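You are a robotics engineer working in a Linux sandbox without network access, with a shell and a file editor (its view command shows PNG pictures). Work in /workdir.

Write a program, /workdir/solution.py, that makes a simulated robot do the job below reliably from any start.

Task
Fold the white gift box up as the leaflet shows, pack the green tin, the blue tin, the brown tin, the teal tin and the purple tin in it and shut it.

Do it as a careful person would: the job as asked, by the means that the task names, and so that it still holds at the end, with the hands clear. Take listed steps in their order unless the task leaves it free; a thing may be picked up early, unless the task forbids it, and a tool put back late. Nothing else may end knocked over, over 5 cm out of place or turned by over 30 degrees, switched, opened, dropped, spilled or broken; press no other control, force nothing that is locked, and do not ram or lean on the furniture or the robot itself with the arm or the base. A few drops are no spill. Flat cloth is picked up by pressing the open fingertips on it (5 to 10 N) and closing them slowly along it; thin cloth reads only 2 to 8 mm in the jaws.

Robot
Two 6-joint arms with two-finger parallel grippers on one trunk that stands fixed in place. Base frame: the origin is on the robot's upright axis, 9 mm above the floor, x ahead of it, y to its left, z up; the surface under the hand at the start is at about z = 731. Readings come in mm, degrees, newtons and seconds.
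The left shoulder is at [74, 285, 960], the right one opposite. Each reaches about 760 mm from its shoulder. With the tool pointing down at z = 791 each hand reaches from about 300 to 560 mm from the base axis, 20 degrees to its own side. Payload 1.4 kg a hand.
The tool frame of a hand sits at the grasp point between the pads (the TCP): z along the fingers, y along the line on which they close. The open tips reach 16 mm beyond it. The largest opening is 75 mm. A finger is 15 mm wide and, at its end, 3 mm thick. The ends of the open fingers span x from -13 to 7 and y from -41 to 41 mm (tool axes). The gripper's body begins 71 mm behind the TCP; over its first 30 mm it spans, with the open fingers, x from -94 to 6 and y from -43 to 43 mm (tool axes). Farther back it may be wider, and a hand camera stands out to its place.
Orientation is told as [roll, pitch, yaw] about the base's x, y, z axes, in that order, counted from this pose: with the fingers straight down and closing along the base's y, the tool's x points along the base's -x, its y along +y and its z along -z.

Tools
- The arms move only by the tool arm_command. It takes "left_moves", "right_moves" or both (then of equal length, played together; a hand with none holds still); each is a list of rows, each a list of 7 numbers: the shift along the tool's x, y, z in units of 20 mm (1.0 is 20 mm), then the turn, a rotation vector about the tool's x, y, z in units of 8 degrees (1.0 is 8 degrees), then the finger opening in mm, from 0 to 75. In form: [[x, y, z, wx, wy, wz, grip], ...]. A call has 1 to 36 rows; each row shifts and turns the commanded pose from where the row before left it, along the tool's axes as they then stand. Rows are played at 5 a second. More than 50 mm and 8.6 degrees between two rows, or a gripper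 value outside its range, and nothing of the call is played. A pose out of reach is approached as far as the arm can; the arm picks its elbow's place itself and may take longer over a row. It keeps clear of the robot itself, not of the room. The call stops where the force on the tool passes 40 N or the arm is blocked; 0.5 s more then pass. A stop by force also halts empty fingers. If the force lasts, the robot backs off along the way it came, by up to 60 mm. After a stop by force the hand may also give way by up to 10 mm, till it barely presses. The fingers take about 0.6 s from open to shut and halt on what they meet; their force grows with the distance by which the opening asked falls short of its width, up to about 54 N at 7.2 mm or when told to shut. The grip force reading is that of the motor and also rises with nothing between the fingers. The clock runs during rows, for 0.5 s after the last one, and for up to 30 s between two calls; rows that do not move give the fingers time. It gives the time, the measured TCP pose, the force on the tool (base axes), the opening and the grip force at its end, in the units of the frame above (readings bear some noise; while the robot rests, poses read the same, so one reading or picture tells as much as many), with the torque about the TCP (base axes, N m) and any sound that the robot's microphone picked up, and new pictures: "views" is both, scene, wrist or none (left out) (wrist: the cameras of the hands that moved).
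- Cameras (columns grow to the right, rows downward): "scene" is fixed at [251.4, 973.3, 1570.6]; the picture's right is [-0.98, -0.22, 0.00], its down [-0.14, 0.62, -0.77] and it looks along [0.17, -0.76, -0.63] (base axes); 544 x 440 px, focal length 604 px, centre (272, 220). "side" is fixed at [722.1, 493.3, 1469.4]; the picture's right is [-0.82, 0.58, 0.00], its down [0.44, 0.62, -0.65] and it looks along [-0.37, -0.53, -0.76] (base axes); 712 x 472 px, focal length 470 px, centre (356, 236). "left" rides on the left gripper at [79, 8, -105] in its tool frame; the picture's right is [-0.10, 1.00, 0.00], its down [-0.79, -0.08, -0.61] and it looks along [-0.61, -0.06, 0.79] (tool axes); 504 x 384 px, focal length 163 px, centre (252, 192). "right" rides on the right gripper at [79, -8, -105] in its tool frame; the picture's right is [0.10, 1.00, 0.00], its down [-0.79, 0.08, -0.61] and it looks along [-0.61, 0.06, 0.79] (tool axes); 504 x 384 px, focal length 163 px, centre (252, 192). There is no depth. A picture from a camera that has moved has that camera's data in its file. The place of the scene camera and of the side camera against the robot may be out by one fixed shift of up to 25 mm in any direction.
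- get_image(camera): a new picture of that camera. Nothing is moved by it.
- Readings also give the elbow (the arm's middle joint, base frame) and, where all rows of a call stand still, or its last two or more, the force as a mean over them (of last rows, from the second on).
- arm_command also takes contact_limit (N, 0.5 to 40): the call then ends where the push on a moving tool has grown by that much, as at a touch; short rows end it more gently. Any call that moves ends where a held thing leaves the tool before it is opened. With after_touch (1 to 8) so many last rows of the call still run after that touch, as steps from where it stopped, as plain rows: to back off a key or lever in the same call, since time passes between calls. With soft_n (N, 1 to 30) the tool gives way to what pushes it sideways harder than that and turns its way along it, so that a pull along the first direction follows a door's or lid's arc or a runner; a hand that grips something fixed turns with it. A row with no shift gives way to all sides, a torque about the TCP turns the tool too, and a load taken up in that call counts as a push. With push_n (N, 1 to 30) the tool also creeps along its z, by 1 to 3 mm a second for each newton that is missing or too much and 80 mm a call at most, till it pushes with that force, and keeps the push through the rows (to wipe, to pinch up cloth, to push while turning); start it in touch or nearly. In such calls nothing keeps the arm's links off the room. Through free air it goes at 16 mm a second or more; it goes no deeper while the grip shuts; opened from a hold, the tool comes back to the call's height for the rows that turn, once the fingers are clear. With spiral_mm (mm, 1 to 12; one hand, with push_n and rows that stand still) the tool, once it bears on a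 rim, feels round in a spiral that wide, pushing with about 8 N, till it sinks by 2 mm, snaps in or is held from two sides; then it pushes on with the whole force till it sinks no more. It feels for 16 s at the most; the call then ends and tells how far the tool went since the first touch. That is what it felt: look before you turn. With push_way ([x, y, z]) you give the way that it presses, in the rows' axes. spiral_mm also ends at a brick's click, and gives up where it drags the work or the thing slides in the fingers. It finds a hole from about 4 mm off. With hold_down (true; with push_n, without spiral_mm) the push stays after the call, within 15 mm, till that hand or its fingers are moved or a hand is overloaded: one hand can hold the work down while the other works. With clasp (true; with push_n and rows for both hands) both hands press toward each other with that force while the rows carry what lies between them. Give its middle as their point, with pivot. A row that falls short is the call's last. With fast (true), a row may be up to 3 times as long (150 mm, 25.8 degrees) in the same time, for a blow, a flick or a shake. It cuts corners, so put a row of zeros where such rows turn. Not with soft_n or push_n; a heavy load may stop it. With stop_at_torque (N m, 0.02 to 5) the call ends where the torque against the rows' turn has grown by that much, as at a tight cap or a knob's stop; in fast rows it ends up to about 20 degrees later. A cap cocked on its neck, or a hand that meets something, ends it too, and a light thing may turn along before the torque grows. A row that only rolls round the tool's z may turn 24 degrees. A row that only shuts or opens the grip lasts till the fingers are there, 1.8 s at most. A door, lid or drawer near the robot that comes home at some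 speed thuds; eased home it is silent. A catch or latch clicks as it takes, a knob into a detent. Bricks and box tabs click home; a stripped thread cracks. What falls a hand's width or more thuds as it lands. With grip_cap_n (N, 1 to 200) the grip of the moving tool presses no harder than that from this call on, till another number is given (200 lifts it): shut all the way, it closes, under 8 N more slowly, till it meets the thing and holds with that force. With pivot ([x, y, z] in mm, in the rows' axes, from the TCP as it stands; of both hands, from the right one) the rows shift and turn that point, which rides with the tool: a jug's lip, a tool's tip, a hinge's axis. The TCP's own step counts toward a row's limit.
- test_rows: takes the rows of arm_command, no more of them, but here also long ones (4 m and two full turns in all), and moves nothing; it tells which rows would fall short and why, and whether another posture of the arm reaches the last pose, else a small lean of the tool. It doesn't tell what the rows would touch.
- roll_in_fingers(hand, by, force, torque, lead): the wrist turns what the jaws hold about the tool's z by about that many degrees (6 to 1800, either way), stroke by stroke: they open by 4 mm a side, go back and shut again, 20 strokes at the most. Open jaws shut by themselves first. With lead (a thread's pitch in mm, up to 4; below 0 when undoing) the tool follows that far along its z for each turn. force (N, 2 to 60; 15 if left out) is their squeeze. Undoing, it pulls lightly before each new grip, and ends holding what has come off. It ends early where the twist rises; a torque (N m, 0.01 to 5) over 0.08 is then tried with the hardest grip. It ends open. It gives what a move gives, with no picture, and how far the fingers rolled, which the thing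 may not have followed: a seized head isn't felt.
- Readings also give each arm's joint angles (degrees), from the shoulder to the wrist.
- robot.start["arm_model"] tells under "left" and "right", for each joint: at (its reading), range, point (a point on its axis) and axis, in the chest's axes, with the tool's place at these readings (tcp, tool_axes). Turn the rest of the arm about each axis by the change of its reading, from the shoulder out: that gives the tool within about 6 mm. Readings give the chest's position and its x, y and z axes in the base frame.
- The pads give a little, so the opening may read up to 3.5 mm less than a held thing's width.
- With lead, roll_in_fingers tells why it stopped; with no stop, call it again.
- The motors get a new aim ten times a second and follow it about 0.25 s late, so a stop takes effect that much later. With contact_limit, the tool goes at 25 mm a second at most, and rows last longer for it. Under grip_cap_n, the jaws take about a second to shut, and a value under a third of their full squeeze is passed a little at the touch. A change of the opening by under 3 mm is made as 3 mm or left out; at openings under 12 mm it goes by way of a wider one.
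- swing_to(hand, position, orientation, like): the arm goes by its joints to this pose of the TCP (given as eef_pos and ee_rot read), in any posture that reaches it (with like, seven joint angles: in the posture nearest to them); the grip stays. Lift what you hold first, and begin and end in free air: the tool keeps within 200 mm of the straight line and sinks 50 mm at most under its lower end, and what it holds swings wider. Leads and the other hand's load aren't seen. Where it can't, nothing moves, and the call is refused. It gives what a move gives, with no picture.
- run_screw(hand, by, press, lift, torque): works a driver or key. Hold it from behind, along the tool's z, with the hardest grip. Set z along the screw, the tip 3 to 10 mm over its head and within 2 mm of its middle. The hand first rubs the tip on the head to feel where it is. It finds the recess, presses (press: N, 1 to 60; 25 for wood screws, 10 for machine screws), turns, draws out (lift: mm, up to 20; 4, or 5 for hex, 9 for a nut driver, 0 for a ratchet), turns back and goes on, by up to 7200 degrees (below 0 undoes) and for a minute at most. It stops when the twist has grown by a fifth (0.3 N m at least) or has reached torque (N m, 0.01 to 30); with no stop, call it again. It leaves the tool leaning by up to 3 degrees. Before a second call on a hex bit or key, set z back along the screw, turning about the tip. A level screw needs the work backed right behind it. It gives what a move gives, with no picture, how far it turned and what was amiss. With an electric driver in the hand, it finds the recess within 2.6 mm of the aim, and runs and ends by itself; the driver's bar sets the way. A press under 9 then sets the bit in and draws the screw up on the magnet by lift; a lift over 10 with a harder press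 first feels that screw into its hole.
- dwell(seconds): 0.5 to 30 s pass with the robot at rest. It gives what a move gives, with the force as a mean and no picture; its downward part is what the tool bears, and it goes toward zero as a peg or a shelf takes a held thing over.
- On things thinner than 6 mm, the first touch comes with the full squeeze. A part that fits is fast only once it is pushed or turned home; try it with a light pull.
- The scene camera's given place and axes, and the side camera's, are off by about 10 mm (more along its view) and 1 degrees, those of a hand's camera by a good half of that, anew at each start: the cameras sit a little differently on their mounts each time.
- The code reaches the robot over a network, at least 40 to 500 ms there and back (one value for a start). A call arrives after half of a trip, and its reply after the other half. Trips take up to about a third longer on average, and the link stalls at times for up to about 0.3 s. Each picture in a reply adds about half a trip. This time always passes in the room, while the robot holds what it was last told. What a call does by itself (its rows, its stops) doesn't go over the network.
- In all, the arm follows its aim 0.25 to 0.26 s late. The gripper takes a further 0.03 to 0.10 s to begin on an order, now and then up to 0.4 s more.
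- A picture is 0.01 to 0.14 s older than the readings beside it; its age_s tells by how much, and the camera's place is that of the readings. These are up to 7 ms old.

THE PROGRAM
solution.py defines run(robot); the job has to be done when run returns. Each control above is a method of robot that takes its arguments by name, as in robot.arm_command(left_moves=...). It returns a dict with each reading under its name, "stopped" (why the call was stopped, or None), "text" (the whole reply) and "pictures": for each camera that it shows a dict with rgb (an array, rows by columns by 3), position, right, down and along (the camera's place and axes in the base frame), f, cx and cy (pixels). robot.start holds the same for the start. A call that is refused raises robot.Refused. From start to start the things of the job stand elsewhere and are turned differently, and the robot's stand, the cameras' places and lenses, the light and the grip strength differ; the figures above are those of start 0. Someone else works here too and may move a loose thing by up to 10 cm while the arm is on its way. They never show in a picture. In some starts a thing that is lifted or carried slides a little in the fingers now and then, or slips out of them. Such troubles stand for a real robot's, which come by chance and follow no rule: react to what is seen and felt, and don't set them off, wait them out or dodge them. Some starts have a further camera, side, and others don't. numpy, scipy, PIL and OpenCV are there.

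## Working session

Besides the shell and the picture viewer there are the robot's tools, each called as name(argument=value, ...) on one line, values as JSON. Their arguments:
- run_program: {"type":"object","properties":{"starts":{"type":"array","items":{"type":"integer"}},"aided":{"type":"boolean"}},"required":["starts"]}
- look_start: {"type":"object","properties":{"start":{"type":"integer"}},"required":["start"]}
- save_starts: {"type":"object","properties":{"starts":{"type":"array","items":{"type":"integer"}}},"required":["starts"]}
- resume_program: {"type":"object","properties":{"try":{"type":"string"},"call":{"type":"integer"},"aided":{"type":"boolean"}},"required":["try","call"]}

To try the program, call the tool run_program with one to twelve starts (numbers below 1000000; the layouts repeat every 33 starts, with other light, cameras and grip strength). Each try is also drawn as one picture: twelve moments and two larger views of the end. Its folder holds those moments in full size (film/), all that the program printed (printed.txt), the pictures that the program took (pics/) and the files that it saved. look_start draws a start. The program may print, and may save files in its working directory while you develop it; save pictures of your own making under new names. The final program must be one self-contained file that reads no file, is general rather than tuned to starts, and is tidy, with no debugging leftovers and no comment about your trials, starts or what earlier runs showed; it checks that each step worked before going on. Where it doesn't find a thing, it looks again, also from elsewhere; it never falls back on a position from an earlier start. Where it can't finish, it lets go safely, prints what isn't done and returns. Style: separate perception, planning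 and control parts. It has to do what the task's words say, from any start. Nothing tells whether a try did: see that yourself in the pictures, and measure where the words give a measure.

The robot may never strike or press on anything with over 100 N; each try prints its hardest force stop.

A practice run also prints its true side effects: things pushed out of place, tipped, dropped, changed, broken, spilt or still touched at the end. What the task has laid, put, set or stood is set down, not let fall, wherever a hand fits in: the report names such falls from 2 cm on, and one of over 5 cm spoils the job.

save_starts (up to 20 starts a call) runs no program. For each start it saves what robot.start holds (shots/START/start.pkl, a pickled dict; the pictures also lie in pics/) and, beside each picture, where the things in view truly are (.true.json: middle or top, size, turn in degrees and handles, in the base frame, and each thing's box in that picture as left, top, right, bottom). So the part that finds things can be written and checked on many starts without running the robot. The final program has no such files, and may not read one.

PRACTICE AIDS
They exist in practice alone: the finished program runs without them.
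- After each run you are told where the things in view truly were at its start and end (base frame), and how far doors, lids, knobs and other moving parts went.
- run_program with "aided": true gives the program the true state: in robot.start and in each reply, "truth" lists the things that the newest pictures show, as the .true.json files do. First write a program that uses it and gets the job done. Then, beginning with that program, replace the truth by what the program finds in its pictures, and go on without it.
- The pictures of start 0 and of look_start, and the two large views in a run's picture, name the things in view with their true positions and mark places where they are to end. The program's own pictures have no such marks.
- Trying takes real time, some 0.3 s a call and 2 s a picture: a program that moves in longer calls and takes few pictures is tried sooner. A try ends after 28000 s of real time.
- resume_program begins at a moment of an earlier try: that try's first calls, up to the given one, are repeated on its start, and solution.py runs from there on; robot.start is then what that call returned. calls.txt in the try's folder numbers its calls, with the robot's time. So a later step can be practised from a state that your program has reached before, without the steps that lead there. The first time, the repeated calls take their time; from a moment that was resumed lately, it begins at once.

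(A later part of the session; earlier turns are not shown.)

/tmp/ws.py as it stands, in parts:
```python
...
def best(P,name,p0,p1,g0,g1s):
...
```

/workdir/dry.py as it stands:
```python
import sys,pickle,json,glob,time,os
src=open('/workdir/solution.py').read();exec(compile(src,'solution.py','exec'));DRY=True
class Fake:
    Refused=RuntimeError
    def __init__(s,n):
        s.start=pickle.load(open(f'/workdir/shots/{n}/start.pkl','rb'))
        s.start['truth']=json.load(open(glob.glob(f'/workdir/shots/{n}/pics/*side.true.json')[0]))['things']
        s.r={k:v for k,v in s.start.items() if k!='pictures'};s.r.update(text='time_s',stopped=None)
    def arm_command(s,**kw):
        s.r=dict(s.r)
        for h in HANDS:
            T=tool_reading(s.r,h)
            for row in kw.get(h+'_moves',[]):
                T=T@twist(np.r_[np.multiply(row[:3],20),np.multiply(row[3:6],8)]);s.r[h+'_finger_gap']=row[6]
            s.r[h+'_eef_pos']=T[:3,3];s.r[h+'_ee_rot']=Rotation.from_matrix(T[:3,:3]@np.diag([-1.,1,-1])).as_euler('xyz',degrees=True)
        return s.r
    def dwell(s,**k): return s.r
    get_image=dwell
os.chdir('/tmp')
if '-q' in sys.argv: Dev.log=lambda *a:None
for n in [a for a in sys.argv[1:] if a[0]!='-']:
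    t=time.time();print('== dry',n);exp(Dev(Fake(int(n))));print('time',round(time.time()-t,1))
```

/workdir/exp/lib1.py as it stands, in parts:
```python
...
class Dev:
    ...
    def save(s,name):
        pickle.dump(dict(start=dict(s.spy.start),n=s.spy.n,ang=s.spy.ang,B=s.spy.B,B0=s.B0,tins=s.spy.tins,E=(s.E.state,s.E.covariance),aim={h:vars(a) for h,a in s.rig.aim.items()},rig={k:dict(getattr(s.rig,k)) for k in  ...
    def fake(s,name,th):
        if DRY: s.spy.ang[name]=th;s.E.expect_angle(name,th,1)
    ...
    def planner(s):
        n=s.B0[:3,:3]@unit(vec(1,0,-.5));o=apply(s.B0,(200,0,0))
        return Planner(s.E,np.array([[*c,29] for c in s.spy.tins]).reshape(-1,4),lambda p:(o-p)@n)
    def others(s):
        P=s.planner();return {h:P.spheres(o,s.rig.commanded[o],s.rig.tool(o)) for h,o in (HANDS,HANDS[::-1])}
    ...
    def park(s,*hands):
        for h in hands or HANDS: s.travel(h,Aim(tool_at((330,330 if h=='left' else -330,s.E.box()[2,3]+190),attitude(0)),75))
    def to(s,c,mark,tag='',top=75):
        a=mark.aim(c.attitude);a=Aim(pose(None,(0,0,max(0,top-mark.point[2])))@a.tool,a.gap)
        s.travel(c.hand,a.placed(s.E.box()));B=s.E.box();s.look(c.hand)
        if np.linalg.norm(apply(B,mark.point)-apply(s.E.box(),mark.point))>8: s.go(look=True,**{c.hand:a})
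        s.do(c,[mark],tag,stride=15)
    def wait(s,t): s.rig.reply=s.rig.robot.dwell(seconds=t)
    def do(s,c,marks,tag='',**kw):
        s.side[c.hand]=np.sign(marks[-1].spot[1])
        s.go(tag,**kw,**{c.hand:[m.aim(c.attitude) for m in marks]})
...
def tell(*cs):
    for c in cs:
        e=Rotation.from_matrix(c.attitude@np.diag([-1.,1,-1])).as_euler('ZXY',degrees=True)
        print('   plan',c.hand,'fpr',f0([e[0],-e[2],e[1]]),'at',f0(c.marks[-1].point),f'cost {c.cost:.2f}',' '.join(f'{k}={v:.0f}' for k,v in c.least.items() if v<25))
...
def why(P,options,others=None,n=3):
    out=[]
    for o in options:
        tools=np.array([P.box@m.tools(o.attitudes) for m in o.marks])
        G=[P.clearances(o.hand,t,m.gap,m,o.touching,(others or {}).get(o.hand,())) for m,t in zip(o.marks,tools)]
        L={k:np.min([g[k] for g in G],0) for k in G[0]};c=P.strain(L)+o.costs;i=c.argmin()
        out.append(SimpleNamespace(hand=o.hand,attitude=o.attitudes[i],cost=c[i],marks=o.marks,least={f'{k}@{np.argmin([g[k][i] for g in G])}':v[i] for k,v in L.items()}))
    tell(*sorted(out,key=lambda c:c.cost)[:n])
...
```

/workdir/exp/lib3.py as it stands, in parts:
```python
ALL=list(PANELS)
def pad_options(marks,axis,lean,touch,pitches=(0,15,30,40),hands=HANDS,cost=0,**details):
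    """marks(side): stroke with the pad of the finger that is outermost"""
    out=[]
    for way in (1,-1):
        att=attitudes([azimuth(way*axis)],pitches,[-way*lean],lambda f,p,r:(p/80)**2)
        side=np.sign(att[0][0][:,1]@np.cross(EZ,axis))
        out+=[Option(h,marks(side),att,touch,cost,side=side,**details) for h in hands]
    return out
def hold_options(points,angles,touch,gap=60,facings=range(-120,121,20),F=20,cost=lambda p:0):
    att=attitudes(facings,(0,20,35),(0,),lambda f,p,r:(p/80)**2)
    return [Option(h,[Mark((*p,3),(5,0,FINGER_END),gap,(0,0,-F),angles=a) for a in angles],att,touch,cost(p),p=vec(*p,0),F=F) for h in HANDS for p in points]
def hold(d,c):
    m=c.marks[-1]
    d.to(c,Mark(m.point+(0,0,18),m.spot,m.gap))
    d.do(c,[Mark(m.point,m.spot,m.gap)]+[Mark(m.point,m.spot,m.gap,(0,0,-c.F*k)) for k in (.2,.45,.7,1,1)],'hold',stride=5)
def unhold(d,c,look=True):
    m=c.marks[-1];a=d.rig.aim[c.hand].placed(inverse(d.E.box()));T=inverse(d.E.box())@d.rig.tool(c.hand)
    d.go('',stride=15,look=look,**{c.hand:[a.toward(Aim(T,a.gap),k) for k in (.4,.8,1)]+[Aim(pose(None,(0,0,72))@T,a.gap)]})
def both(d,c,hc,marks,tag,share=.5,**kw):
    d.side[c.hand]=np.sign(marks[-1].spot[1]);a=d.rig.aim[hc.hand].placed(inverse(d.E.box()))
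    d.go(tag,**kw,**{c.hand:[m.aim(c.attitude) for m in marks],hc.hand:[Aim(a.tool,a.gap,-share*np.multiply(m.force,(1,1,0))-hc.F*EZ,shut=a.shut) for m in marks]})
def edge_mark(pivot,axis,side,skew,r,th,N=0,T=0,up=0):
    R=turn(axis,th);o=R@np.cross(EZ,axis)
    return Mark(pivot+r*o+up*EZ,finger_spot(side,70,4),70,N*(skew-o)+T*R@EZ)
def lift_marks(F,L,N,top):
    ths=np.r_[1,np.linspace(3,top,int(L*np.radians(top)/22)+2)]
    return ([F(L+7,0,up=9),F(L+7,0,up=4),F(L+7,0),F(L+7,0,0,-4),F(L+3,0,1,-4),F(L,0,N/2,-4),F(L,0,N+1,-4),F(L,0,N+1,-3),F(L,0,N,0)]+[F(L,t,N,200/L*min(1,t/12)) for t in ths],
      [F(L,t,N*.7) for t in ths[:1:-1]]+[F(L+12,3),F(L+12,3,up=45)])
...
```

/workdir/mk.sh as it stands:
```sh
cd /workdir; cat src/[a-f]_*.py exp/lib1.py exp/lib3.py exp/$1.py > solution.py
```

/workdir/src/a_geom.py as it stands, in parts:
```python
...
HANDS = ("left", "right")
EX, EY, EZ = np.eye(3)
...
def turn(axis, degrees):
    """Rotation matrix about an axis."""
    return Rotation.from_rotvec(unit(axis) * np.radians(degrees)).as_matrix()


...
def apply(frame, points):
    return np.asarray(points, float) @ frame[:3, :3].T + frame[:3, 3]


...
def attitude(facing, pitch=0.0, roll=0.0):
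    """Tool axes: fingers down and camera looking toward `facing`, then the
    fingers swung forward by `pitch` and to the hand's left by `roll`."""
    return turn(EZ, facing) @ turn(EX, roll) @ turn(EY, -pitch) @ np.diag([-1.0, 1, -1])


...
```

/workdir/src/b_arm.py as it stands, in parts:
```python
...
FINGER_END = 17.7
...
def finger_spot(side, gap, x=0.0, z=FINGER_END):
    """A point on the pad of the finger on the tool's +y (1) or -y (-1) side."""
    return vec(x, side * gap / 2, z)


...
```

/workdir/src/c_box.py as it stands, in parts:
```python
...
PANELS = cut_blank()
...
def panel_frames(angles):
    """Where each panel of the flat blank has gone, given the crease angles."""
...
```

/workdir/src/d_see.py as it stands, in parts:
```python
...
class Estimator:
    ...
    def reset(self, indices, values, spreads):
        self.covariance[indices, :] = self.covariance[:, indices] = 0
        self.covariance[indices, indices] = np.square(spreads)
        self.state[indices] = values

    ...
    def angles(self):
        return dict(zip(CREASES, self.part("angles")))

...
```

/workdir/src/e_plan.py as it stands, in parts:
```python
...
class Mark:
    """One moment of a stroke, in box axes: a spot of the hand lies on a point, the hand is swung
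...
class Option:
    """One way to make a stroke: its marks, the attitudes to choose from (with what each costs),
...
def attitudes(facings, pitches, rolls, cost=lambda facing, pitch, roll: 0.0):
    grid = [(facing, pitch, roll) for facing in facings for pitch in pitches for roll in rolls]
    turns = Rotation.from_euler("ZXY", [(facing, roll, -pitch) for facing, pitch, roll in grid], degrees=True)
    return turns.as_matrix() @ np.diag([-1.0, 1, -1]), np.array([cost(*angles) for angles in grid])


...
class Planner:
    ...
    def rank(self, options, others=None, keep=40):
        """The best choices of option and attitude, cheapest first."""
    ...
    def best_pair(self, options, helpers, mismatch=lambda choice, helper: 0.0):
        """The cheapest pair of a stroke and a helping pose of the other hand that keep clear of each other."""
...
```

```bash
cd /workdir && cat >> exp/lib3.py <<'E'
def lid_point(g,s=195,off=4):
    a=dict(back=min(g,90),lid=max(0,g-90));return apply(panel_frames(a)['lid'],(0,139.5+s,1.5-off)),a
def push_mark(g,F=0,out=0,up=0):
    p,a=lid_point(g,np.interp(g,(10,70),(212,195)));p[2]=max(1,p[2]-np.interp(g,(10,70),(15,0)))+up
    return Mark(p+out*EY,(-1,0,FINGER_END),0,F*turn(EX,g)@EZ,angles=a)
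def back(d,N=3.5,goal=145):
    pn=PANELS['back'];H=pn.hinge*(1,1,0);L=261.5
    opts=pad_options(lambda side:[edge_mark(H,pn.axis,side,0,*a) for a in ((L+7,0,0,-4),(L,0,N,-4),(L,42,N))],pn.axis,6,ALL)
    att=attitudes(range(-30,91,15),(0,15,30),(15,28),lambda f,p,r:(p/80)**2)
    ok=np.abs(att[0][:,1,2]-.47)<.06
    hopts=[Option('right',[Mark((0,-55,3),(-1,0,FINGER_END),0,(0,0,-22),angles=lid_point(goal)[1])],(att[0][ok],att[1][ok]),['floor','inner','rim','front'],F=22)]
    c,hc=d.planner().best_pair(opts,hopts);tell(c,hc)
    hold(d,hc)
    F=lambda *a,**k:edge_mark(H,pn.axis,c.side,0,*a,**k)
    d.to(c,F(L+7,0,up=18));up,down=lift_marks(F,L,N,42)
    both(d,c,hc,up,'up');d.wait(4);both(d,c,hc,down[:-1]+[F(L+15,3,up=90)],'down',look=True);d.fake('back',11)
    g0=d.spy.ang['back']+.83*d.spy.ang['lid'];assert g0>4
    c=d.planner().best([Option(c.hand,[push_mark(g) for g in (g0,45,90,120,goal)],attitudes((-15,0,15),(0,15,30,45),(-25,),lambda f,p,r:(p/80)**2+(f/40)**2),ALL)],d.others());tell(c)
    d.to(c,push_mark(g0,out=20),top=110);both(d,c,hc,[push_mark(g,.8) for g in np.linspace(g0,goal,26)],'raise');d.wait(10)
    both(d,c,hc,[push_mark(g) for g in np.linspace(goal,70,12)]+[push_mark(70,out=20,up=50)],'back',look=True);d.fake('back',53);d.fake('lid',30)
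    d.park(c.hand);unhold(d,hc);d.park(hc.hand)
def twist_mark(d,name,phi,dg=0,gap=3,out=0,shut=False,M=0):
    pn=PANELS[name];a={name:phi,**{k:d.E.angles()[k]+dg/2 for k in ('back','lid')}};fr=panel_frames(a)[name];o=np.cross(EZ,pn.axis)
    return Mark(apply(fr,pn.hinge+20*o+(53*EY if name!='flap' else -30*EX)),(-1,0,FINGER_END+out),gap,swing=fr[:3,:3],angles=a if not out else {},shut=shut,torque=M*fr[:3,:3]@pn.axis)
def twist_attitudes(name,kmin=10):
    pn=PANELS[name];o=np.cross(EZ,pn.axis);up=EY if name!='flap' else -EX;out=[]
    for k in range(0,161,10):
        z=-(np.cos(np.radians(k))*up+np.sin(np.radians(k))*o)
        for f in (1,-1):
            x=np.cross(f*EZ,z);blade_out=np.cross(z,-x)@np.cross(-up,o)>0
            if (60<=k<=120 if name=='flap' else kmin+(0 if blade_out else 35)<=k<=110): out.append(np.column_stack([x,f*EZ,z]))
    return np.array(out),np.zeros(len(out))
def twist_panel(d,name,goal=115,p0=20):
    F=lambda *a,**k:twist_mark(d,name,*a,**k)
    opts=[Option(h,[F(p0,0,45,40)]+[F(p,g) for p,g in zip(np.linspace(p0,goal,5),np.linspace(0,dg,5))],twist_attitudes(name),ALL,abs(dg)/60,dg=dg) for h in HANDS for dg in (-20,0,20)]
    c,hc=d.planner().best_pair(opts,hold_options([(x,y) for x in (-30,30) for y in (-40,0)],[{}],['floor'],gap=60,F=15));tell(c,hc)
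    hold(d,hc)
    d.to(c,F(p0,0,45,50));d.do(c,[F(p0,0,45)],'in',stride=12)
    ms=[F(p,g,shut=True,M=.16) for p,g in zip(np.linspace(p0,goal,14),np.linspace(0,c.dg,14))];ps=np.linspace(goal,.6*goal,6)
    rel=[F(p,g,shut=True) for p,g in zip(ps,np.linspace(c.dg,0,6))]+[F(ps[-1],0,30),F(ps[-1],0,30,55)]
    d.do(c,[F(p0),F(p0,shut=True)],'shut',stride=12);d.do(c,ms,'twist');d.wait(10);d.do(c,rel,'off',look=True);d.fake(name,.6*goal)
    d.park(c.hand);unhold(d,hc);d.park(hc.hand)
E
cat > exp/e22.py <<'E'
RESUME=('045_start5','front')
def exp(d):
    back(d);d.save('back')
    for n in ('wing+','wing-','flap'): twist_panel(d,n);d.save(n)
E
./mk.sh e22; python3 dry.py -q 5 | tail -15
```

```text
== dry 5
   plan left fpr [-0 15 -6] at [0 291 175] cost 0.04 
   plan right fpr [15 0 28] at [0 -55 3] cost 5.62 box=-5
   plan left fpr [-15 15 -25] at [0 -61 160] cost 1.03 reach=21 other arm=3
CKPT back 225Traceback (most recent call last):
  File "/workdir/dry.py", line 22, in <module>
    t=time.time();print('== dry',n);exp(Dev(Fake(int(n))));print('time',round(time.time()-t,1))
                                    ~~~^^^^^^^^^^^^^^^^^^^
  File "solution.py", line 1292, in exp
  File "solution.py", line 1282, in twist_panel
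  File "solution.py", line 862, in best_pair
Trouble: the two hands can't get there together
```

```bash
cd /workdir && sed -i 's/def back(d,N=3.5,goal=145)/def back(d,N=3.5,goal=135)/' exp/lib3.py && cat > exp/t.py <<'E'
RESUME=('045_start5','front')
def exp(d):
  for lid in (0,26):
    d.fake('back',53);d.fake('lid',lid)
    for name in ('wing+','wing-','flap'):
        F=lambda *a,**k:twist_mark(d,name,*a,**k);p0=20;goal=115
        opts=[Option(h,[F(p0,0,45,40)]+[F(p,g) for p,g in zip(np.linspace(p0,goal,5),np.linspace(0,dg,5))],twist_attitudes(name),ALL,abs(dg)/60,dg=dg) for h in HANDS for dg in (-20,0,20)]
        print(lid,name);why(d.planner(),opts)
        try: tell(*d.planner().best_pair(opts,hold_options([(x,y) for x in (-30,30) for y in (-40,0)],[{}],['floor'],gap=60,F=15)))
        except Trouble: print('no pair')
E
./mk.sh t; python3 dry.py -q 5 | tail -45
```

```text
== dry 5
0 wing+
   plan left fpr [-10 -0 -90] at [79 195 163] cost 41.78 reach@0=-41 box@5=12
   plan left fpr [-10 -0 -90] at [79 240 125] cost 42.12 reach@0=-41 box@5=12
   plan left fpr [-10 -0 -90] at [79 141 184] cost 42.12 reach@0=-41 box@5=12
no pair
0 wing-
   plan left fpr [60 -0 -90] at [-79 240 125] cost 13.34 reach@1=3 box@3=19 trunk@0=-11
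   plan left fpr [60 -0 -90] at [-79 195 163] cost 19.17 reach@5=-6 box@1=19 trunk@0=-11
   plan right fpr [110 -0 -90] at [-79 195 163] cost 30.76 reach@0=12 trunk@0=-30
no pair
0 flap
   plan left fpr [30 -0 -90] at [-30 213 186] cost 0.22 reach@5=9
   plan left fpr [20 -0 -90] at [-30 265 141] cost 0.35 
   plan left fpr [180 -0 90] at [-30 150 212] cost 53.44 reach@2=-52
   plan left fpr [30 -0 -90] at [-30 265 141] cost 0.35 reach=24
   plan right fpr [80 20 0] at [30 -40 3] cost 0.08 box=16
26 wing+
   plan left fpr [-10 -0 -90] at [79 132 182] cost 53.87 reach@0=-53 box@5=12
   plan left fpr [-10 -0 -90] at [79 187 165] cost 54.20 reach@0=-53 box@5=12
   plan left fpr [-10 -0 -90] at [79 75 181] cost 54.20 reach@0=-53 box@5=12
no pair
26 wing-
   plan right fpr [60 -0 -90] at [-79 132 182] cost 0.03 box@1=19
   plan right fpr [60 -0 -90] at [-79 75 181] cost 0.37 box@5=19
   plan left fpr [-140 -0 90] at [-79 187 165] cost 0.80 reach@5=7 box@1=17 trunk@0=19
   plan left fpr [-140 -0 90] at [-79 187 165] cost 0.80 reach=7 box=17 trunk=19
   plan right fpr [80 20 0] at [30 -40 3] cost 0.08 box=16
26 flap
   plan left fpr [30 -0 -90] at [-30 202 190] cost 14.48 reach@5=-13
   plan right fpr [-150 -0 90] at [-30 202 190] cost 16.63 reach@0=-15 box@1=12
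   plan right fpr [-150 -0 90] at [-30 138 211] cost 24.98 reach@0=-15 box@1=12 trunk@5=-8
no pair
time 1.2solution.py:1296: UserWarning: Gimbal lock detected. Setting third angle to zero since it is not possible to uniquely determine all angles.
  print(lid,name);why(d.planner(),opts)
/workdir/dry.py:22: UserWarning: Gimbal lock detected. Setting third angle to zero since it is not possible to uniquely determine all angles.
  t=time.time();print('== dry',n);exp(Dev(Fake(int(n))));print('time',round(time.time()-t,1))
```

```bash
cd /workdir && python3 - <<'E'
s=open('exp/lib3.py').read()
i=s.index("def twist_mark(")
s=s[:i]+'''def twist_mark(d,name,side,phi,dg=0,gap=3,r=19,out=0,shut=False,M=0,lag=0):
    pn=PANELS[name];a={name:phi,**{k:d.E.angles()[k]+dg/2 for k in ('back','lid')}};fr=panel_frames(a)[name];o=np.cross(EZ,pn.axis)
    return Mark(apply(fr,pn.hinge+r*o+1.5*EZ+(40*EY if name!='flap' else -20*EX)),finger_spot(side,gap,-1,FINGER_END+out),gap,swing=fr[:3,:3],angles={**a,name:phi-lag},shut=shut,torque=M*fr[:3,:3]@pn.axis)
def twist_attitudes(name,side):
    pn=PANELS[name];o=np.cross(EZ,pn.axis);ks=np.arange(50,131,10)
    zs=[-(np.cos(np.radians(k))*pn.axis+np.sin(np.radians(k))*o) for k in ks]
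    return np.array([np.column_stack([np.cross(side*EZ,z),side*EZ,z]) for z in zs]),((ks-90)/50)**2
def twist_options(d,name,goal,p0):
    F=lambda *a,**k:twist_mark(d,name,*a,**k)
    return [Option(h,[F(s,p0,0,55,4,40,lag=p0),F(s,p0,0,55,4,lag=p0)]+[F(s,p,g) for p,g in zip(np.linspace(p0,goal,4),np.linspace(0,dg,4))],twist_attitudes(name,s),ALL,abs(dg)/60,dg=dg,side=s) for h in HANDS for s in (1,-1) for dg in (-40,-20,0,20)]
def floor_holds(F=15): return hold_options([(x,y) for x in (-45,0,45) for y in (-50,0,50)],[{}],['floor'],gap=50,F=F)
def twist_panel(d,name,goal=115,p0=58):
    c,hc=d.planner().best_pair(twist_options(d,name,goal,p0),floor_holds());tell(c,hc)
    F=lambda *a,**k:twist_mark(d,name,c.side,*a,**k)
    hold(d,hc)
    d.to(c,F(p0,0,55,4,45));d.do(c,[F(p0,0,55,0)],'in',stride=12)
    cl=[F(p0,0,3+35*np.sin(np.radians(l)),35*np.cos(np.radians(l))-17) for l in np.linspace(p0,0,7)]+[F(p0,shut=True)]
    ms=[F(p,g,shut=True,M=.16) for p,g in zip(np.linspace(p0,goal,12),np.linspace(0,c.dg,12))];ps=np.linspace(goal,.6*goal,6)
    rel=[F(p,g,shut=True) for p,g in zip(ps,np.linspace(c.dg,0,6))]+[F(ps[-1],0,20),F(ps[-1],0,20,out=55)]
    d.do(c,cl,'shut',stride=12);d.do(c,ms,'twist');d.wait(10);d.do(c,rel,'off',look=True);d.fake(name,.6*goal)
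    d.park(c.hand);unhold(d,hc);d.park(hc.hand)
'''
open('exp/lib3.py','w').write(s)
s=open('exp/lib1.py').read()
s=s.replace("e=Rotation.from_matrix(c.attitude@","e=Rotation.from_matrix(c.marks[-1].swing@c.attitude@");open('exp/lib1.py','w').write(s)
E
cat > exp/t.py <<'E'
RESUME=('045_start5','front')
def exp(d):
  for lid in (0,26):
    d.fake('back',53);d.fake('lid',lid)
    for name in ('wing+','wing-','flap'):
      for goal in (115,155):
        opts=twist_options(d,name,goal,58)
        print(lid,name,goal);why(d.planner(),opts,n=1)
        try: tell(*d.planner().best_pair(opts,floor_holds()))
        except Trouble: print('no pair')
E
./mk.sh t; python3 dry.py -q 5 2>&1| tail -48
```

```text
== dry 5
0 wing+ 115
   plan left fpr [70 16 -15] at [78 189 152] cost 53.27 reach@0=-51 box@1=7
no pair
0 wing+ 155
   plan right fpr [30 102 -33] at [70 197 146] cost 64.65 reach@1=-59 box@5=-3 screen@0=14
no pair
0 wing- 115
   plan right fpr [110 56 15] at [-78 189 152] cost 0.16 reach@5=17 trunk@0=24
   plan left fpr [104 16 21] at [-78 230 117] cost 0.72 reach=10 box=20
   plan right fpr [-20 -0 0] at [-45 0 3] cost 0.01 
0 wing- 155
   plan left fpr [-41 -17 -49] at [-70 235 109] cost 26.20 reach@5=-17 box@5=-6 trunk@1=25
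no pair
0 flap 115
   plan left fpr [-0 10 58] at [-20 265 139] cost 0.45 reach@0=16
   plan left fpr [-0 10 58] at [-20 265 139] cost 0.45 reach=16
   plan right fpr [80 20 0] at [0 -50 3] cost 0.08 box=15
0 flap 155
   plan left fpr [-0 20 78] at [-20 292 69] cost 2.97 reach@5=8 box@5=-1
   plan left fpr [-0 20 78] at [-20 292 69] cost 2.97 reach=8 box=-1
   plan right fpr [80 20 0] at [0 -50 3] cost 0.08 box=15
26 wing+ 115
   plan left fpr [65 40 -5] at [78 131 169] cost 89.98 reach@0=-88 box@1=7
no pair
26 wing+ 155
   plan left fpr [25 45 -10] at [70 141 167] cost 103.35 reach@0=-88 box@5=-13
no pair
26 wing- 115
   plan right fpr [115 60 5] at [-78 131 169] cost 0.24 box@3=20
   plan left fpr [-74 -2 -19] at [-78 225 121] cost 1.49 reach=15 box=20 trunk=24
   plan right fpr [80 20 0] at [45 -50 3] cost 0.27 box=6
26 wing- 155
   plan left fpr [-37 -22 -45] at [-70 231 113] cost 25.23 reach@5=-16 box@5=-6 trunk@1=24
no pair
26 flap 115
   plan right fpr [-0 -0 84] at [-20 203 188] cost 0.38 reach@1=18
   plan left fpr [0 40 64] at [-20 257 147] cost 1.35 reach=20 box=20 other arm=23
   plan right fpr [80 35 -0] at [0 0 3] cost 0.19 
26 flap 155
   plan right fpr [180 180 76] at [-20 257 134] cost 1.80 reach@5=16 box@5=-0
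no pair
time 5.2
```

```bash
cd /workdir && cat > exp/t.py <<'E'
RESUME=('045_start5','front')
def exp(d):
  for lid in (0,26):
   for yaw in (-45,-70,-90,-110):
    for x in (320,390):
      d.fake('back',53);d.fake('lid',lid);d.E.reset(d.E.blocks['place'],[x,30,738,yaw],[1]*4);o=f'{lid} {yaw} {x}'
      for name in ('wing+','wing-','flap'):
       o+=' || '+name
       for goal in (115,155):
        opts=twist_options(d,name,goal,58)
        try: c,h=d.planner().best_pair(opts,floor_holds());o+=f' {c.hand[0]} {c.dg:3d} {c.cost:4.1f} {c.total:4.1f}'
        except Trouble:
            c=d.planner().rank(opts,keep=1);o+=f' {c[0].hand[0]} {c[0].dg:3d} {c[0].cost:4.1f}  -- ' if c else ' '*16
      print(o)
E
./mk.sh t; python3 dry.py -q 5 2>&1| tail -48
```

```text
== dry 5
0 -45 320 || wing+ r -20  0.7  1.1 r   0  1.2  --  || wing- l -20  0.6  0.8 r   0  1.2  --  || flap l -20  0.5  0.7 l -40  1.7  2.1
0 -45 390 || wing+                                 || wing- l -20  0.7  0.8 r   0  2.2  --  || flap l -20  0.5  0.6 l -40  1.8  2.0
0 -70 320 || wing+ r   0  0.0  0.5 r -20  5.4  --  || wing- l -20  0.4  0.9 r   0  4.8  --  || flap l -20  0.7  0.9 l -40  1.8  2.8
0 -70 390 || wing+                                 || wing- l   0  0.0  0.6                 || flap l   0  0.4  0.9                
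0 -90 320 || wing+ r   0  0.0  0.4                 || wing- l -20  0.4  0.9                 || flap l   0  0.4  1.0 l -40  5.8  6.8
0 -90 390 || wing+ r   0  0.2  0.6                 || wing- l   0  0.1  0.8                 || flap                                
0 -110 320 || wing+ r   0  0.1  0.5 l   0  2.1  --  || wing- l   0  0.2  0.7 l -20  5.1  --  || flap r -20  0.7  1.0 r -40  3.5  4.5
0 -110 390 || wing+ r   0  0.1  0.5 l   0  2.3  --  || wing-                                 || flap r   0  1.1  1.7                
26 -45 320 || wing+ r -20  0.5  1.3 r   0  1.5  --  || wing- l -40  1.2  1.4 r   0  2.1  --  || flap l -40  0.7  1.5 r -40  2.2  -- 
26 -45 390 || wing+ r   0  0.2  0.7 r   0  1.2  --  || wing- l -20  1.5  1.9 r   0  1.2  --  || flap l -40  0.7  1.3 r -40  1.7  -- 
26 -70 320 || wing+ r   0  0.0  0.7                 || wing- l   0  0.4  1.5 r   0  2.0  --  || flap l -40  0.8  1.5 r -40  5.9 12.5
26 -70 390 || wing+ r   0  0.1  0.6                 || wing- l -20  0.5  1.1 r   0  1.3  --  || flap l -40  1.0  1.4 r -40  2.1  3.5
26 -90 320 || wing+ r   0  0.2  0.6                 || wing- l -40  0.8  1.6                 || flap l -40  1.1  1.7 r -40  2.6  -- 
26 -90 390 || wing+ r   0  0.1  0.6                 || wing- l -20  0.4  1.1                 || flap l -20  0.7  1.2 l -40  9.1  -- 
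26 -110 320 || wing+ r -20  0.6  0.9 l   0  1.4  --  || wing- l -40  0.7  1.3                 || flap l -40  0.9  1.3                
26 -110 390 || wing+ r -20  0.4  0.9 l   0  1.2  --  || wing- l -20  0.4  1.1                 || flap l -20  0.5  1.4 r -40  3.5  7.1
time 23.4
```

```bash
cd /workdir && ls && wc -l src/*.py exp/lib*.py && cat mk.sh && cat exp/e22.py
```

```text
data
dev.py
dry.py
exp
last.sh
mk.sh
mont.py
pics
runs
shots
show.sh
solution.py
src
start0
v
   93 src/a_geom.py
  153 src/b_arm.py
   65 src/c_box.py
  365 src/d_see.py
  225 src/e_plan.py
  102 src/f_ctl.py
   57 exp/lib0.py
  119 exp/lib1.py
   79 exp/lib2.py
  166 exp/lib3.py
 1424 total
cd /workdir; cat src/[a-f]_*.py exp/lib1.py exp/lib3.py exp/$1.py > solution.py
RESUME=('045_start5','front')
def exp(d):
    back(d);d.save('back')
    for n in ('wing+','wing-','flap'): twist_panel(d,n);d.save(n)
```

```bash
cd /workdir && cat src/a_geom.py src/b_arm.py src/c_box.py
```

```text
from types import SimpleNamespace

import cv2
import numpy as np
from scipy.spatial.transform import Rotation

HANDS = ("left", "right")
EX, EY, EZ = np.eye(3)


# ---------------------------------------------------------------------------
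# Geometry
# ---------------------------------------------------------------------------

def vec(*values):
    return np.array(values, float)


def unit(v):
    v = np.asarray(v, float)
    return v / np.maximum(np.linalg.norm(v, axis=-1, keepdims=True), 1e-12)


def turn(axis, degrees):
    """Rotation matrix about an axis."""
    return Rotation.from_rotvec(unit(axis) * np.radians(degrees)).as_matrix()


def pose(rotation=None, position=(0, 0, 0)):
    result = np.eye(4)
    if rotation is not None:
        result[:3, :3] = rotation
    result[:3, 3] = position
    return result


def twist(values):
    """Pose from a shift (mm) and a rotation vector (degrees)."""
    return pose(Rotation.from_rotvec(np.radians(values[3:])).as_matrix(), values[:3])


def inverse(frame):
    return pose(frame[:3, :3].T, -frame[:3, :3].T @ frame[:3, 3])


def apply(frame, points):
    return np.asarray(points, float) @ frame[:3, :3].T + frame[:3, 3]


def about(point, axis, degrees):
    """Rigid motion that turns about an axis through a point."""
    rotation = turn(axis, degrees)
    return pose(rotation, np.asarray(point, float) - rotation @ point)


def rotation_between(a, b):
    """Rotation vector (degrees, in a's axes) from pose a to pose b."""
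    return np.degrees(Rotation.from_matrix(a[:3, :3].T @ b[:3, :3]).as_rotvec())


def blend(a, b, share):
    rotation = a[:3, :3] @ Rotation.from_rotvec(np.radians(rotation_between(a, b)) * share).as_matrix()
    return pose(rotation, a[:3, 3] + share * (b[:3, 3] - a[:3, 3]))


def heading(degrees):
    return vec(np.cos(np.radians(degrees)), np.sin(np.radians(degrees)), 0)


def azimuth(v):
    return float(np.degrees(np.arctan2(v[1], v[0])))


def wrap(degrees):
    return (degrees + 180) % 360 - 180


def attitude(facing, pitch=0.0, roll=0.0):
    """Tool axes: fingers down and camera looking toward `facing`, then the
    fingers swung forward by `pitch` and to the hand's left by `roll`."""
    return turn(EZ, facing) @ turn(EX, roll) @ turn(EY, -pitch) @ np.diag([-1.0, 1, -1])


def tool_at(point, rotation, spot=(0, 0, 16)):
    """Tool pose that puts a spot of the hand (tool axes) on a point."""
    return pose(rotation, np.asarray(point, float) - rotation @ np.asarray(spot, float))


def steps_between(a, b, millimetres, degrees):
    """How many steps of at most that size lead from one pose to the other."""
    return int(max(1, np.ceil(np.linalg.norm(b[:3, 3] - a[:3, 3]) / millimetres),
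                   np.ceil(np.linalg.norm(rotation_between(a, b)) / degrees)))


# ---------------------------------------------------------------------------
# Robot model
# ---------------------------------------------------------------------------

FINGER_END = 17.7
OPEN = 75.0


def finger_spot(side, gap, x=0.0, z=FINGER_END):
    """A point on the pad of the finger on the tool's +y (1) or -y (-1) side."""
    return vec(x, side * gap / 2, z)


class ArmModel:
    """Closed-form kinematics and a hull of spheres for one arm."""

    JOINTS = [0, 1, 3, 4, 5, 6]
    STIFFNESS = np.radians([80, 80, 80, 10, 10, 10])
    FLEX = vec(0.18, 0.035, 0.06, 0.35, 0.45, 0.4)
    FRICTION = vec(0.15, 0.36, 0.24, 0.22, 0.2, 0.16)
    FINGER_HULL = np.array([
        (1, 1, 10, 5), (0, 2, 1, 7), (-1, 3, -12, 8), (-15, 3, -12, 7), (-1, 6, -27, 9),
        (-16, 6, -27, 9), (-30, 5, -27, 8), (-3, 9, -44, 12), (-24, 9, -44, 12), (-46, 8, -44, 11),
        (-4, 11, -60, 14), (-30, 11, -60, 14), (-55, 11, -58, 13), (-76, 10, -58, 18)], float)
    BODY_HULL = np.array(
        [(x, y, -76, 19) for x in (-12, -45, -78) for y in (-30, 0, 30)]
        + [(-44, 0, z, 32) for z in (-100, -125, -150, -175)] + [(-82, 0, -98, 18)], float)

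    def __init__(self, name, start):
        model = start["arm_model"][name]
        at = np.array(model["at"])[self.JOINTS]
        points = np.array(model["point"])[self.JOINTS] + start["chest position"]
        axes = np.array(model["axis"])[self.JOINTS]
        tool = pose(Rotation.from_matrix(np.array(model["tool_axes"]).T).as_matrix(),
                    np.add(model["tcp"], start["chest position"]))
        self.limits = np.array(model["range"])[self.JOINTS]
        self.mirror = np.sign(axes[0, 2])
        self.base = vec(*points[0, :2], points[1, 2])
        out = heading(self.mirror * at[0])
        forearm = points[3] - points[2]
        wrist = points[5] + axes[5] * ((points[4] - points[5]) @ axes[5])
        self.shoulder = (points[1] - self.base) @ out
        self.upper = np.linalg.norm(points[2] - points[1])
        self.fore = np.linalg.norm(forearm)
        self.crank = at[1] + at[2] - np.degrees(np.arctan2(forearm @ out, forearm[2]))
        self.link = np.linalg.norm(wrist - points[3])
        self.wrist = apply(inverse(tool), wrist)
        self.camera = inverse(tool_reading(start, name)) @ camera_pose(start["pictures"][name])

    @staticmethod
    def _pitched(out, degrees):
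        a = np.radians(degrees)[..., None]
        return np.sin(a) * out + np.cos(a) * EZ

    def _plane(self, q1):
        a = np.radians(self.mirror * q1)
        return (np.stack([np.cos(a), np.sin(a), 0 * a], -1), np.stack([-np.sin(a), np.cos(a), 0 * a], -1))

    def chain(self, q):
        """Tool pose, and a point on and the direction of each joint's axis."""
        q = np.asarray(q, float)
        out, across = self._plane(q[..., 0])
        pitch = q[..., 1:4].sum(-1)
        shoulder = self.base + self.shoulder * out
        elbow = shoulder + self.upper * self._pitched(out, q[..., 1])
        knuckle = elbow + self.fore * self._pitched(out, q[..., 1] + q[..., 2] - self.crank)
        along, back = self._pitched(out, pitch), self._pitched(out, pitch + 90)
        wrist = knuckle + self.link * along
        swing = np.radians(self.mirror * (q[..., 4] - 90))[..., None]
        spin = np.radians(self.mirror * q[..., 5])[..., None]
        z = np.cos(swing) * along - np.sin(swing) * across
        x = np.cos(spin) * back + np.sin(spin) * np.cross(z, back)
        tool = np.zeros(q.shape[:-1] + (4, 4))
        tool[..., :3, :3] = np.stack([x, np.cross(z, x), z], -1)
        tool[..., :3, 3] = wrist - tool[..., :3, :3] @ self.wrist
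        tool[..., 3, 3] = 1
        points = np.stack([self.base + 0 * out, shoulder, elbow, knuckle, wrist, wrist], -2)
        axes = np.stack([self.mirror * EZ + 0 * out, across, across, across, self.mirror * back, self.mirror * z], -2)
        return tool, points, axes

    def solve(self, tool):
        """Joint angles for tool poses, and how far (mm or degrees) they stay within reach."""
        wrist = tool[..., :3, 3] + tool[..., :3, :3] @ self.wrist - self.base
        q1 = self.mirror * np.degrees(np.arctan2(wrist[..., 1], wrist[..., 0]))
        out, across = self._plane(q1)
        x, z = tool[..., :3, 0], tool[..., :3, 2]
        q5 = 90 - self.mirror * np.degrees(np.arcsin(np.clip((z * across).sum(-1), -1, 1)))
        pitch = np.degrees(np.arctan2((z * out).sum(-1), z[..., 2])) % 360
        back = self._pitched(out, pitch + 90)
        q6 = self.mirror * np.degrees(np.arctan2((x * np.cross(z, back)).sum(-1), (x * back).sum(-1)))
        knuckle = wrist - self.link * self._pitched(out, pitch) - self.shoulder * out
        span = np.linalg.norm(knuckle, axis=-1)
        bend = np.arccos(np.clip((span ** 2 - self.upper ** 2 - self.fore ** 2) / (2 * self.upper * self.fore), -1, 1))
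        q2 = np.degrees(np.arctan2((knuckle * out).sum(-1), knuckle[..., 2])
                        - np.arctan2(self.fore * np.sin(bend), self.upper + self.fore * np.cos(bend)))
        q3 = np.degrees(bend) + self.crank
        q = np.stack([q1, q2, q3, pitch - q2 - q3, q5, q6], -1)
        margin = np.minimum(q - self.limits[:, 0], self.limits[:, 1] - q).min(-1)
        return q, np.minimum(margin, self.upper + self.fore - span)

    def levers(self, q):
        """Joint torques (N m) for each newton and each N m that the fingertips exert."""
        tool, points, axes = self.chain(q)
        tips = tool[..., None, :3, 3] + FINGER_END * tool[..., None, :3, 2]
        return np.cross(axes, tips - points) / 1000, axes

    def give(self, q, force, torque):
        """How far (degrees) the joints give way when the fingertips exert a force and a torque."""
        per_force, per_torque = self.levers(q)
        return (per_force @ force + per_torque @ torque) * (1 / self.STIFFNESS + self.FLEX)

    def weight_torques(self, q):
        tool, points, axes = self.chain(q)
        _, shoulder, elbow, knuckle, wrist, _ = np.moveaxis(points, -2, 0)
        masses = [(2, 1.4, (shoulder + elbow) / 2), (3, 1.0, (elbow + knuckle) / 2),
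                  (4, 0.5, wrist - 45 * axes[..., 4, :]), (5, 1.0, tool[..., :3, :] @ (-42, 0, -115, 1))]
        return sum(np.cross(centre[..., None, :] - points, axes)[..., 2] * mass * 0.00981 * (np.arange(6) < joints)
                   for joints, mass, centre in masses)

    def hand_hull(self, gap):
        """Spheres (x, y, z, radius) in tool axes: fingers, body and camera."""
        finger = self.FINGER_HULL + (0, gap / 2, 0, 0)
        lens = self.camera[:3, 3] - 12 * self.camera[:3, 2]
        rod = [(x, lens[1] / 2, lens[2], 9) for x in np.arange(-5, lens[0] - 15, 17)]
        return np.vstack([finger, finger * (1, -1, 1, 1), self.BODY_HULL, rod, [(*lens, 19)]])

    def hull(self, tool, gap):
        """Centres and radii of spheres around the hand (first) and the arm."""
        hand = self.hand_hull(gap)
        _, points, axes = self.chain(self.solve(tool)[0])
        shoulder, elbow, knuckle, wrist = (points[..., i, :] for i in (1, 2, 3, 4))
        ahead = unit(knuckle - elbow)
        lift = np.cross(ahead, axes[..., 1, :])
        motor = -self.mirror * axes[..., 4, :]
        arm = [(wrist + 66 * motor, 41), ((wrist + knuckle) / 2 + 25 * motor, 38),
               (knuckle, 54), (elbow, 55), (elbow + 40 * lift + 31 * ahead, 82)]
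        arm += [(knuckle + t * (elbow + 58 * lift - knuckle), max(34, 19 + 45 * t)) for t in np.arange(1, 6) / 6]
        arm += [(shoulder + t * (elbow - shoulder), 44) for t in (0.2, 0.4, 0.6, 0.8)]
        centres = np.einsum("...ij,kj->...ki", tool[..., :3, :3], hand[:, :3]) + tool[..., None, :3, 3]
        return (np.concatenate([centres, np.stack([c for c, _ in arm], -2)], -2),
                np.r_[hand[:, 3], [r for _, r in arm]])


def tool_reading(reply, name):
    rotation = Rotation.from_euler("xyz", reply[name + "_ee_rot"], degrees=True).as_matrix()
    return pose(rotation @ np.diag([-1.0, 1, -1]), reply[name + "_eef_pos"])


def camera_pose(picture):
    axes = np.column_stack([picture["right"], picture["down"], picture["along"]])
    return pose(Rotation.from_matrix(axes).as_matrix(), picture["position"])


# ---------------------------------------------------------------------------
# Box model.  Box axes: origin on the bench under the middle of the floor,
# y from the front wall toward the lid, z up.
# ---------------------------------------------------------------------------

CARD = 3.0
HALF_WIDTH, HALF_DEPTH, WALL = 91.5, 96.5, 43.0
EAR_HINGE, LID_HINGE, FLAP_HINGE, WING_HINGE = 93.3, 139.5, 322.7, 87.7


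class Panel:
    """A stiff piece of the blank. Its outline runs anticlockwise as it lies flat;
    the last edge (last corner to first) is the crease that joins it to its parent."""

    def __init__(self, parent, outline, free_edges):
        self.parent = parent
        self.outline = np.array([(x, y, CARD / 2) for x, y in outline])
        self.free_edges = free_edges
        self.hinge = (self.outline[0] + self.outline[-1]) / 2
        self.axis = unit(self.outline[0] - self.outline[-1])

    def mirrored(self, parent):
        last = len(self.outline) - 2
        return Panel(parent, [(-x, y) for x, y, _ in self.outline[::-1]], [last - i for i in self.free_edges])


def both_halves(half):
    return half + [(-x, y) for x, y in half[::-1]]


def cut_blank():
    side = Panel("floor", [(91.5, -93.3), (135, -93.3), (135, 93.3), (91.5, 93.3)], [1])
    front_ear = Panel("side+", [(95.2, -93.3), (95.2, -149.3), (123, -149.3), (133.4, -129.5), (133.4, -93.3)], [0, 1, 2, 3])
    back_ear = Panel("side+", [(133.4, 93.3), (133.4, 124), (123.3, 144), (95.2, 144), (95.2, 93.3)], [0, 1, 2, 3])
    wing = Panel("lid", [(87.7, 145), (102, 152.5), (113, 165), (123.3, 184), (123.3, 304), (87.7, 319)], [0, 1, 2, 3, 4])
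    return {
        "floor": Panel(None, both_halves([(91.5, -96.5), (91.5, 96.5)]), []),
        "side+": side, "side-": side.mirrored("floor"),
        "front ear+": front_ear, "front ear-": front_ear.mirrored("side-"),
        "back ear+": back_ear, "back ear-": back_ear.mirrored("side-"),
        "front": Panel("floor", both_halves([(-93.3, -96.5), (-93.3, -139.5)]), [0, 2]),
        "rim": Panel("front", both_halves([(-89.5, -139.5), (-89.5, -146.3)]), [0, 2]),
        "inner": Panel("rim", both_halves([(-89.5, -146.3), (-87.3, -187), (-68, -187), (-66, -190.3), (-35, -190.3),
                                           (-33, -187)]), [0, 1, 3, 5, 7, 9, 10]),
        "back": Panel("floor", both_halves([(91.5, 96.5), (91.5, 139.5)]), [0, 2]),
        "lid": Panel("back", both_halves([(87.7, 139.5), (87.7, 322.7)]), []),
        "wing+": wing, "wing-": wing.mirrored("lid"),
        "flap": Panel("lid", both_halves([(83, 322.7), (71, 358)]), [0, 1, 2]),
    }


PANELS = cut_blank()
CREASES = [name for name in PANELS if name != "floor"]
SLOTS = [(-69, -32, -92.2, -87.8), (32, 69, -92.2, -87.8)]


def panel_frames(angles):
    """Where each panel of the flat blank has gone, given the crease angles."""
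    frames = {"floor": np.eye(4)}
    for name in CREASES:
        panel = PANELS[name]
        frames[name] = frames[panel.parent] @ about(panel.hinge, panel.axis, angles.get(name, 0.0))
    return frames
```

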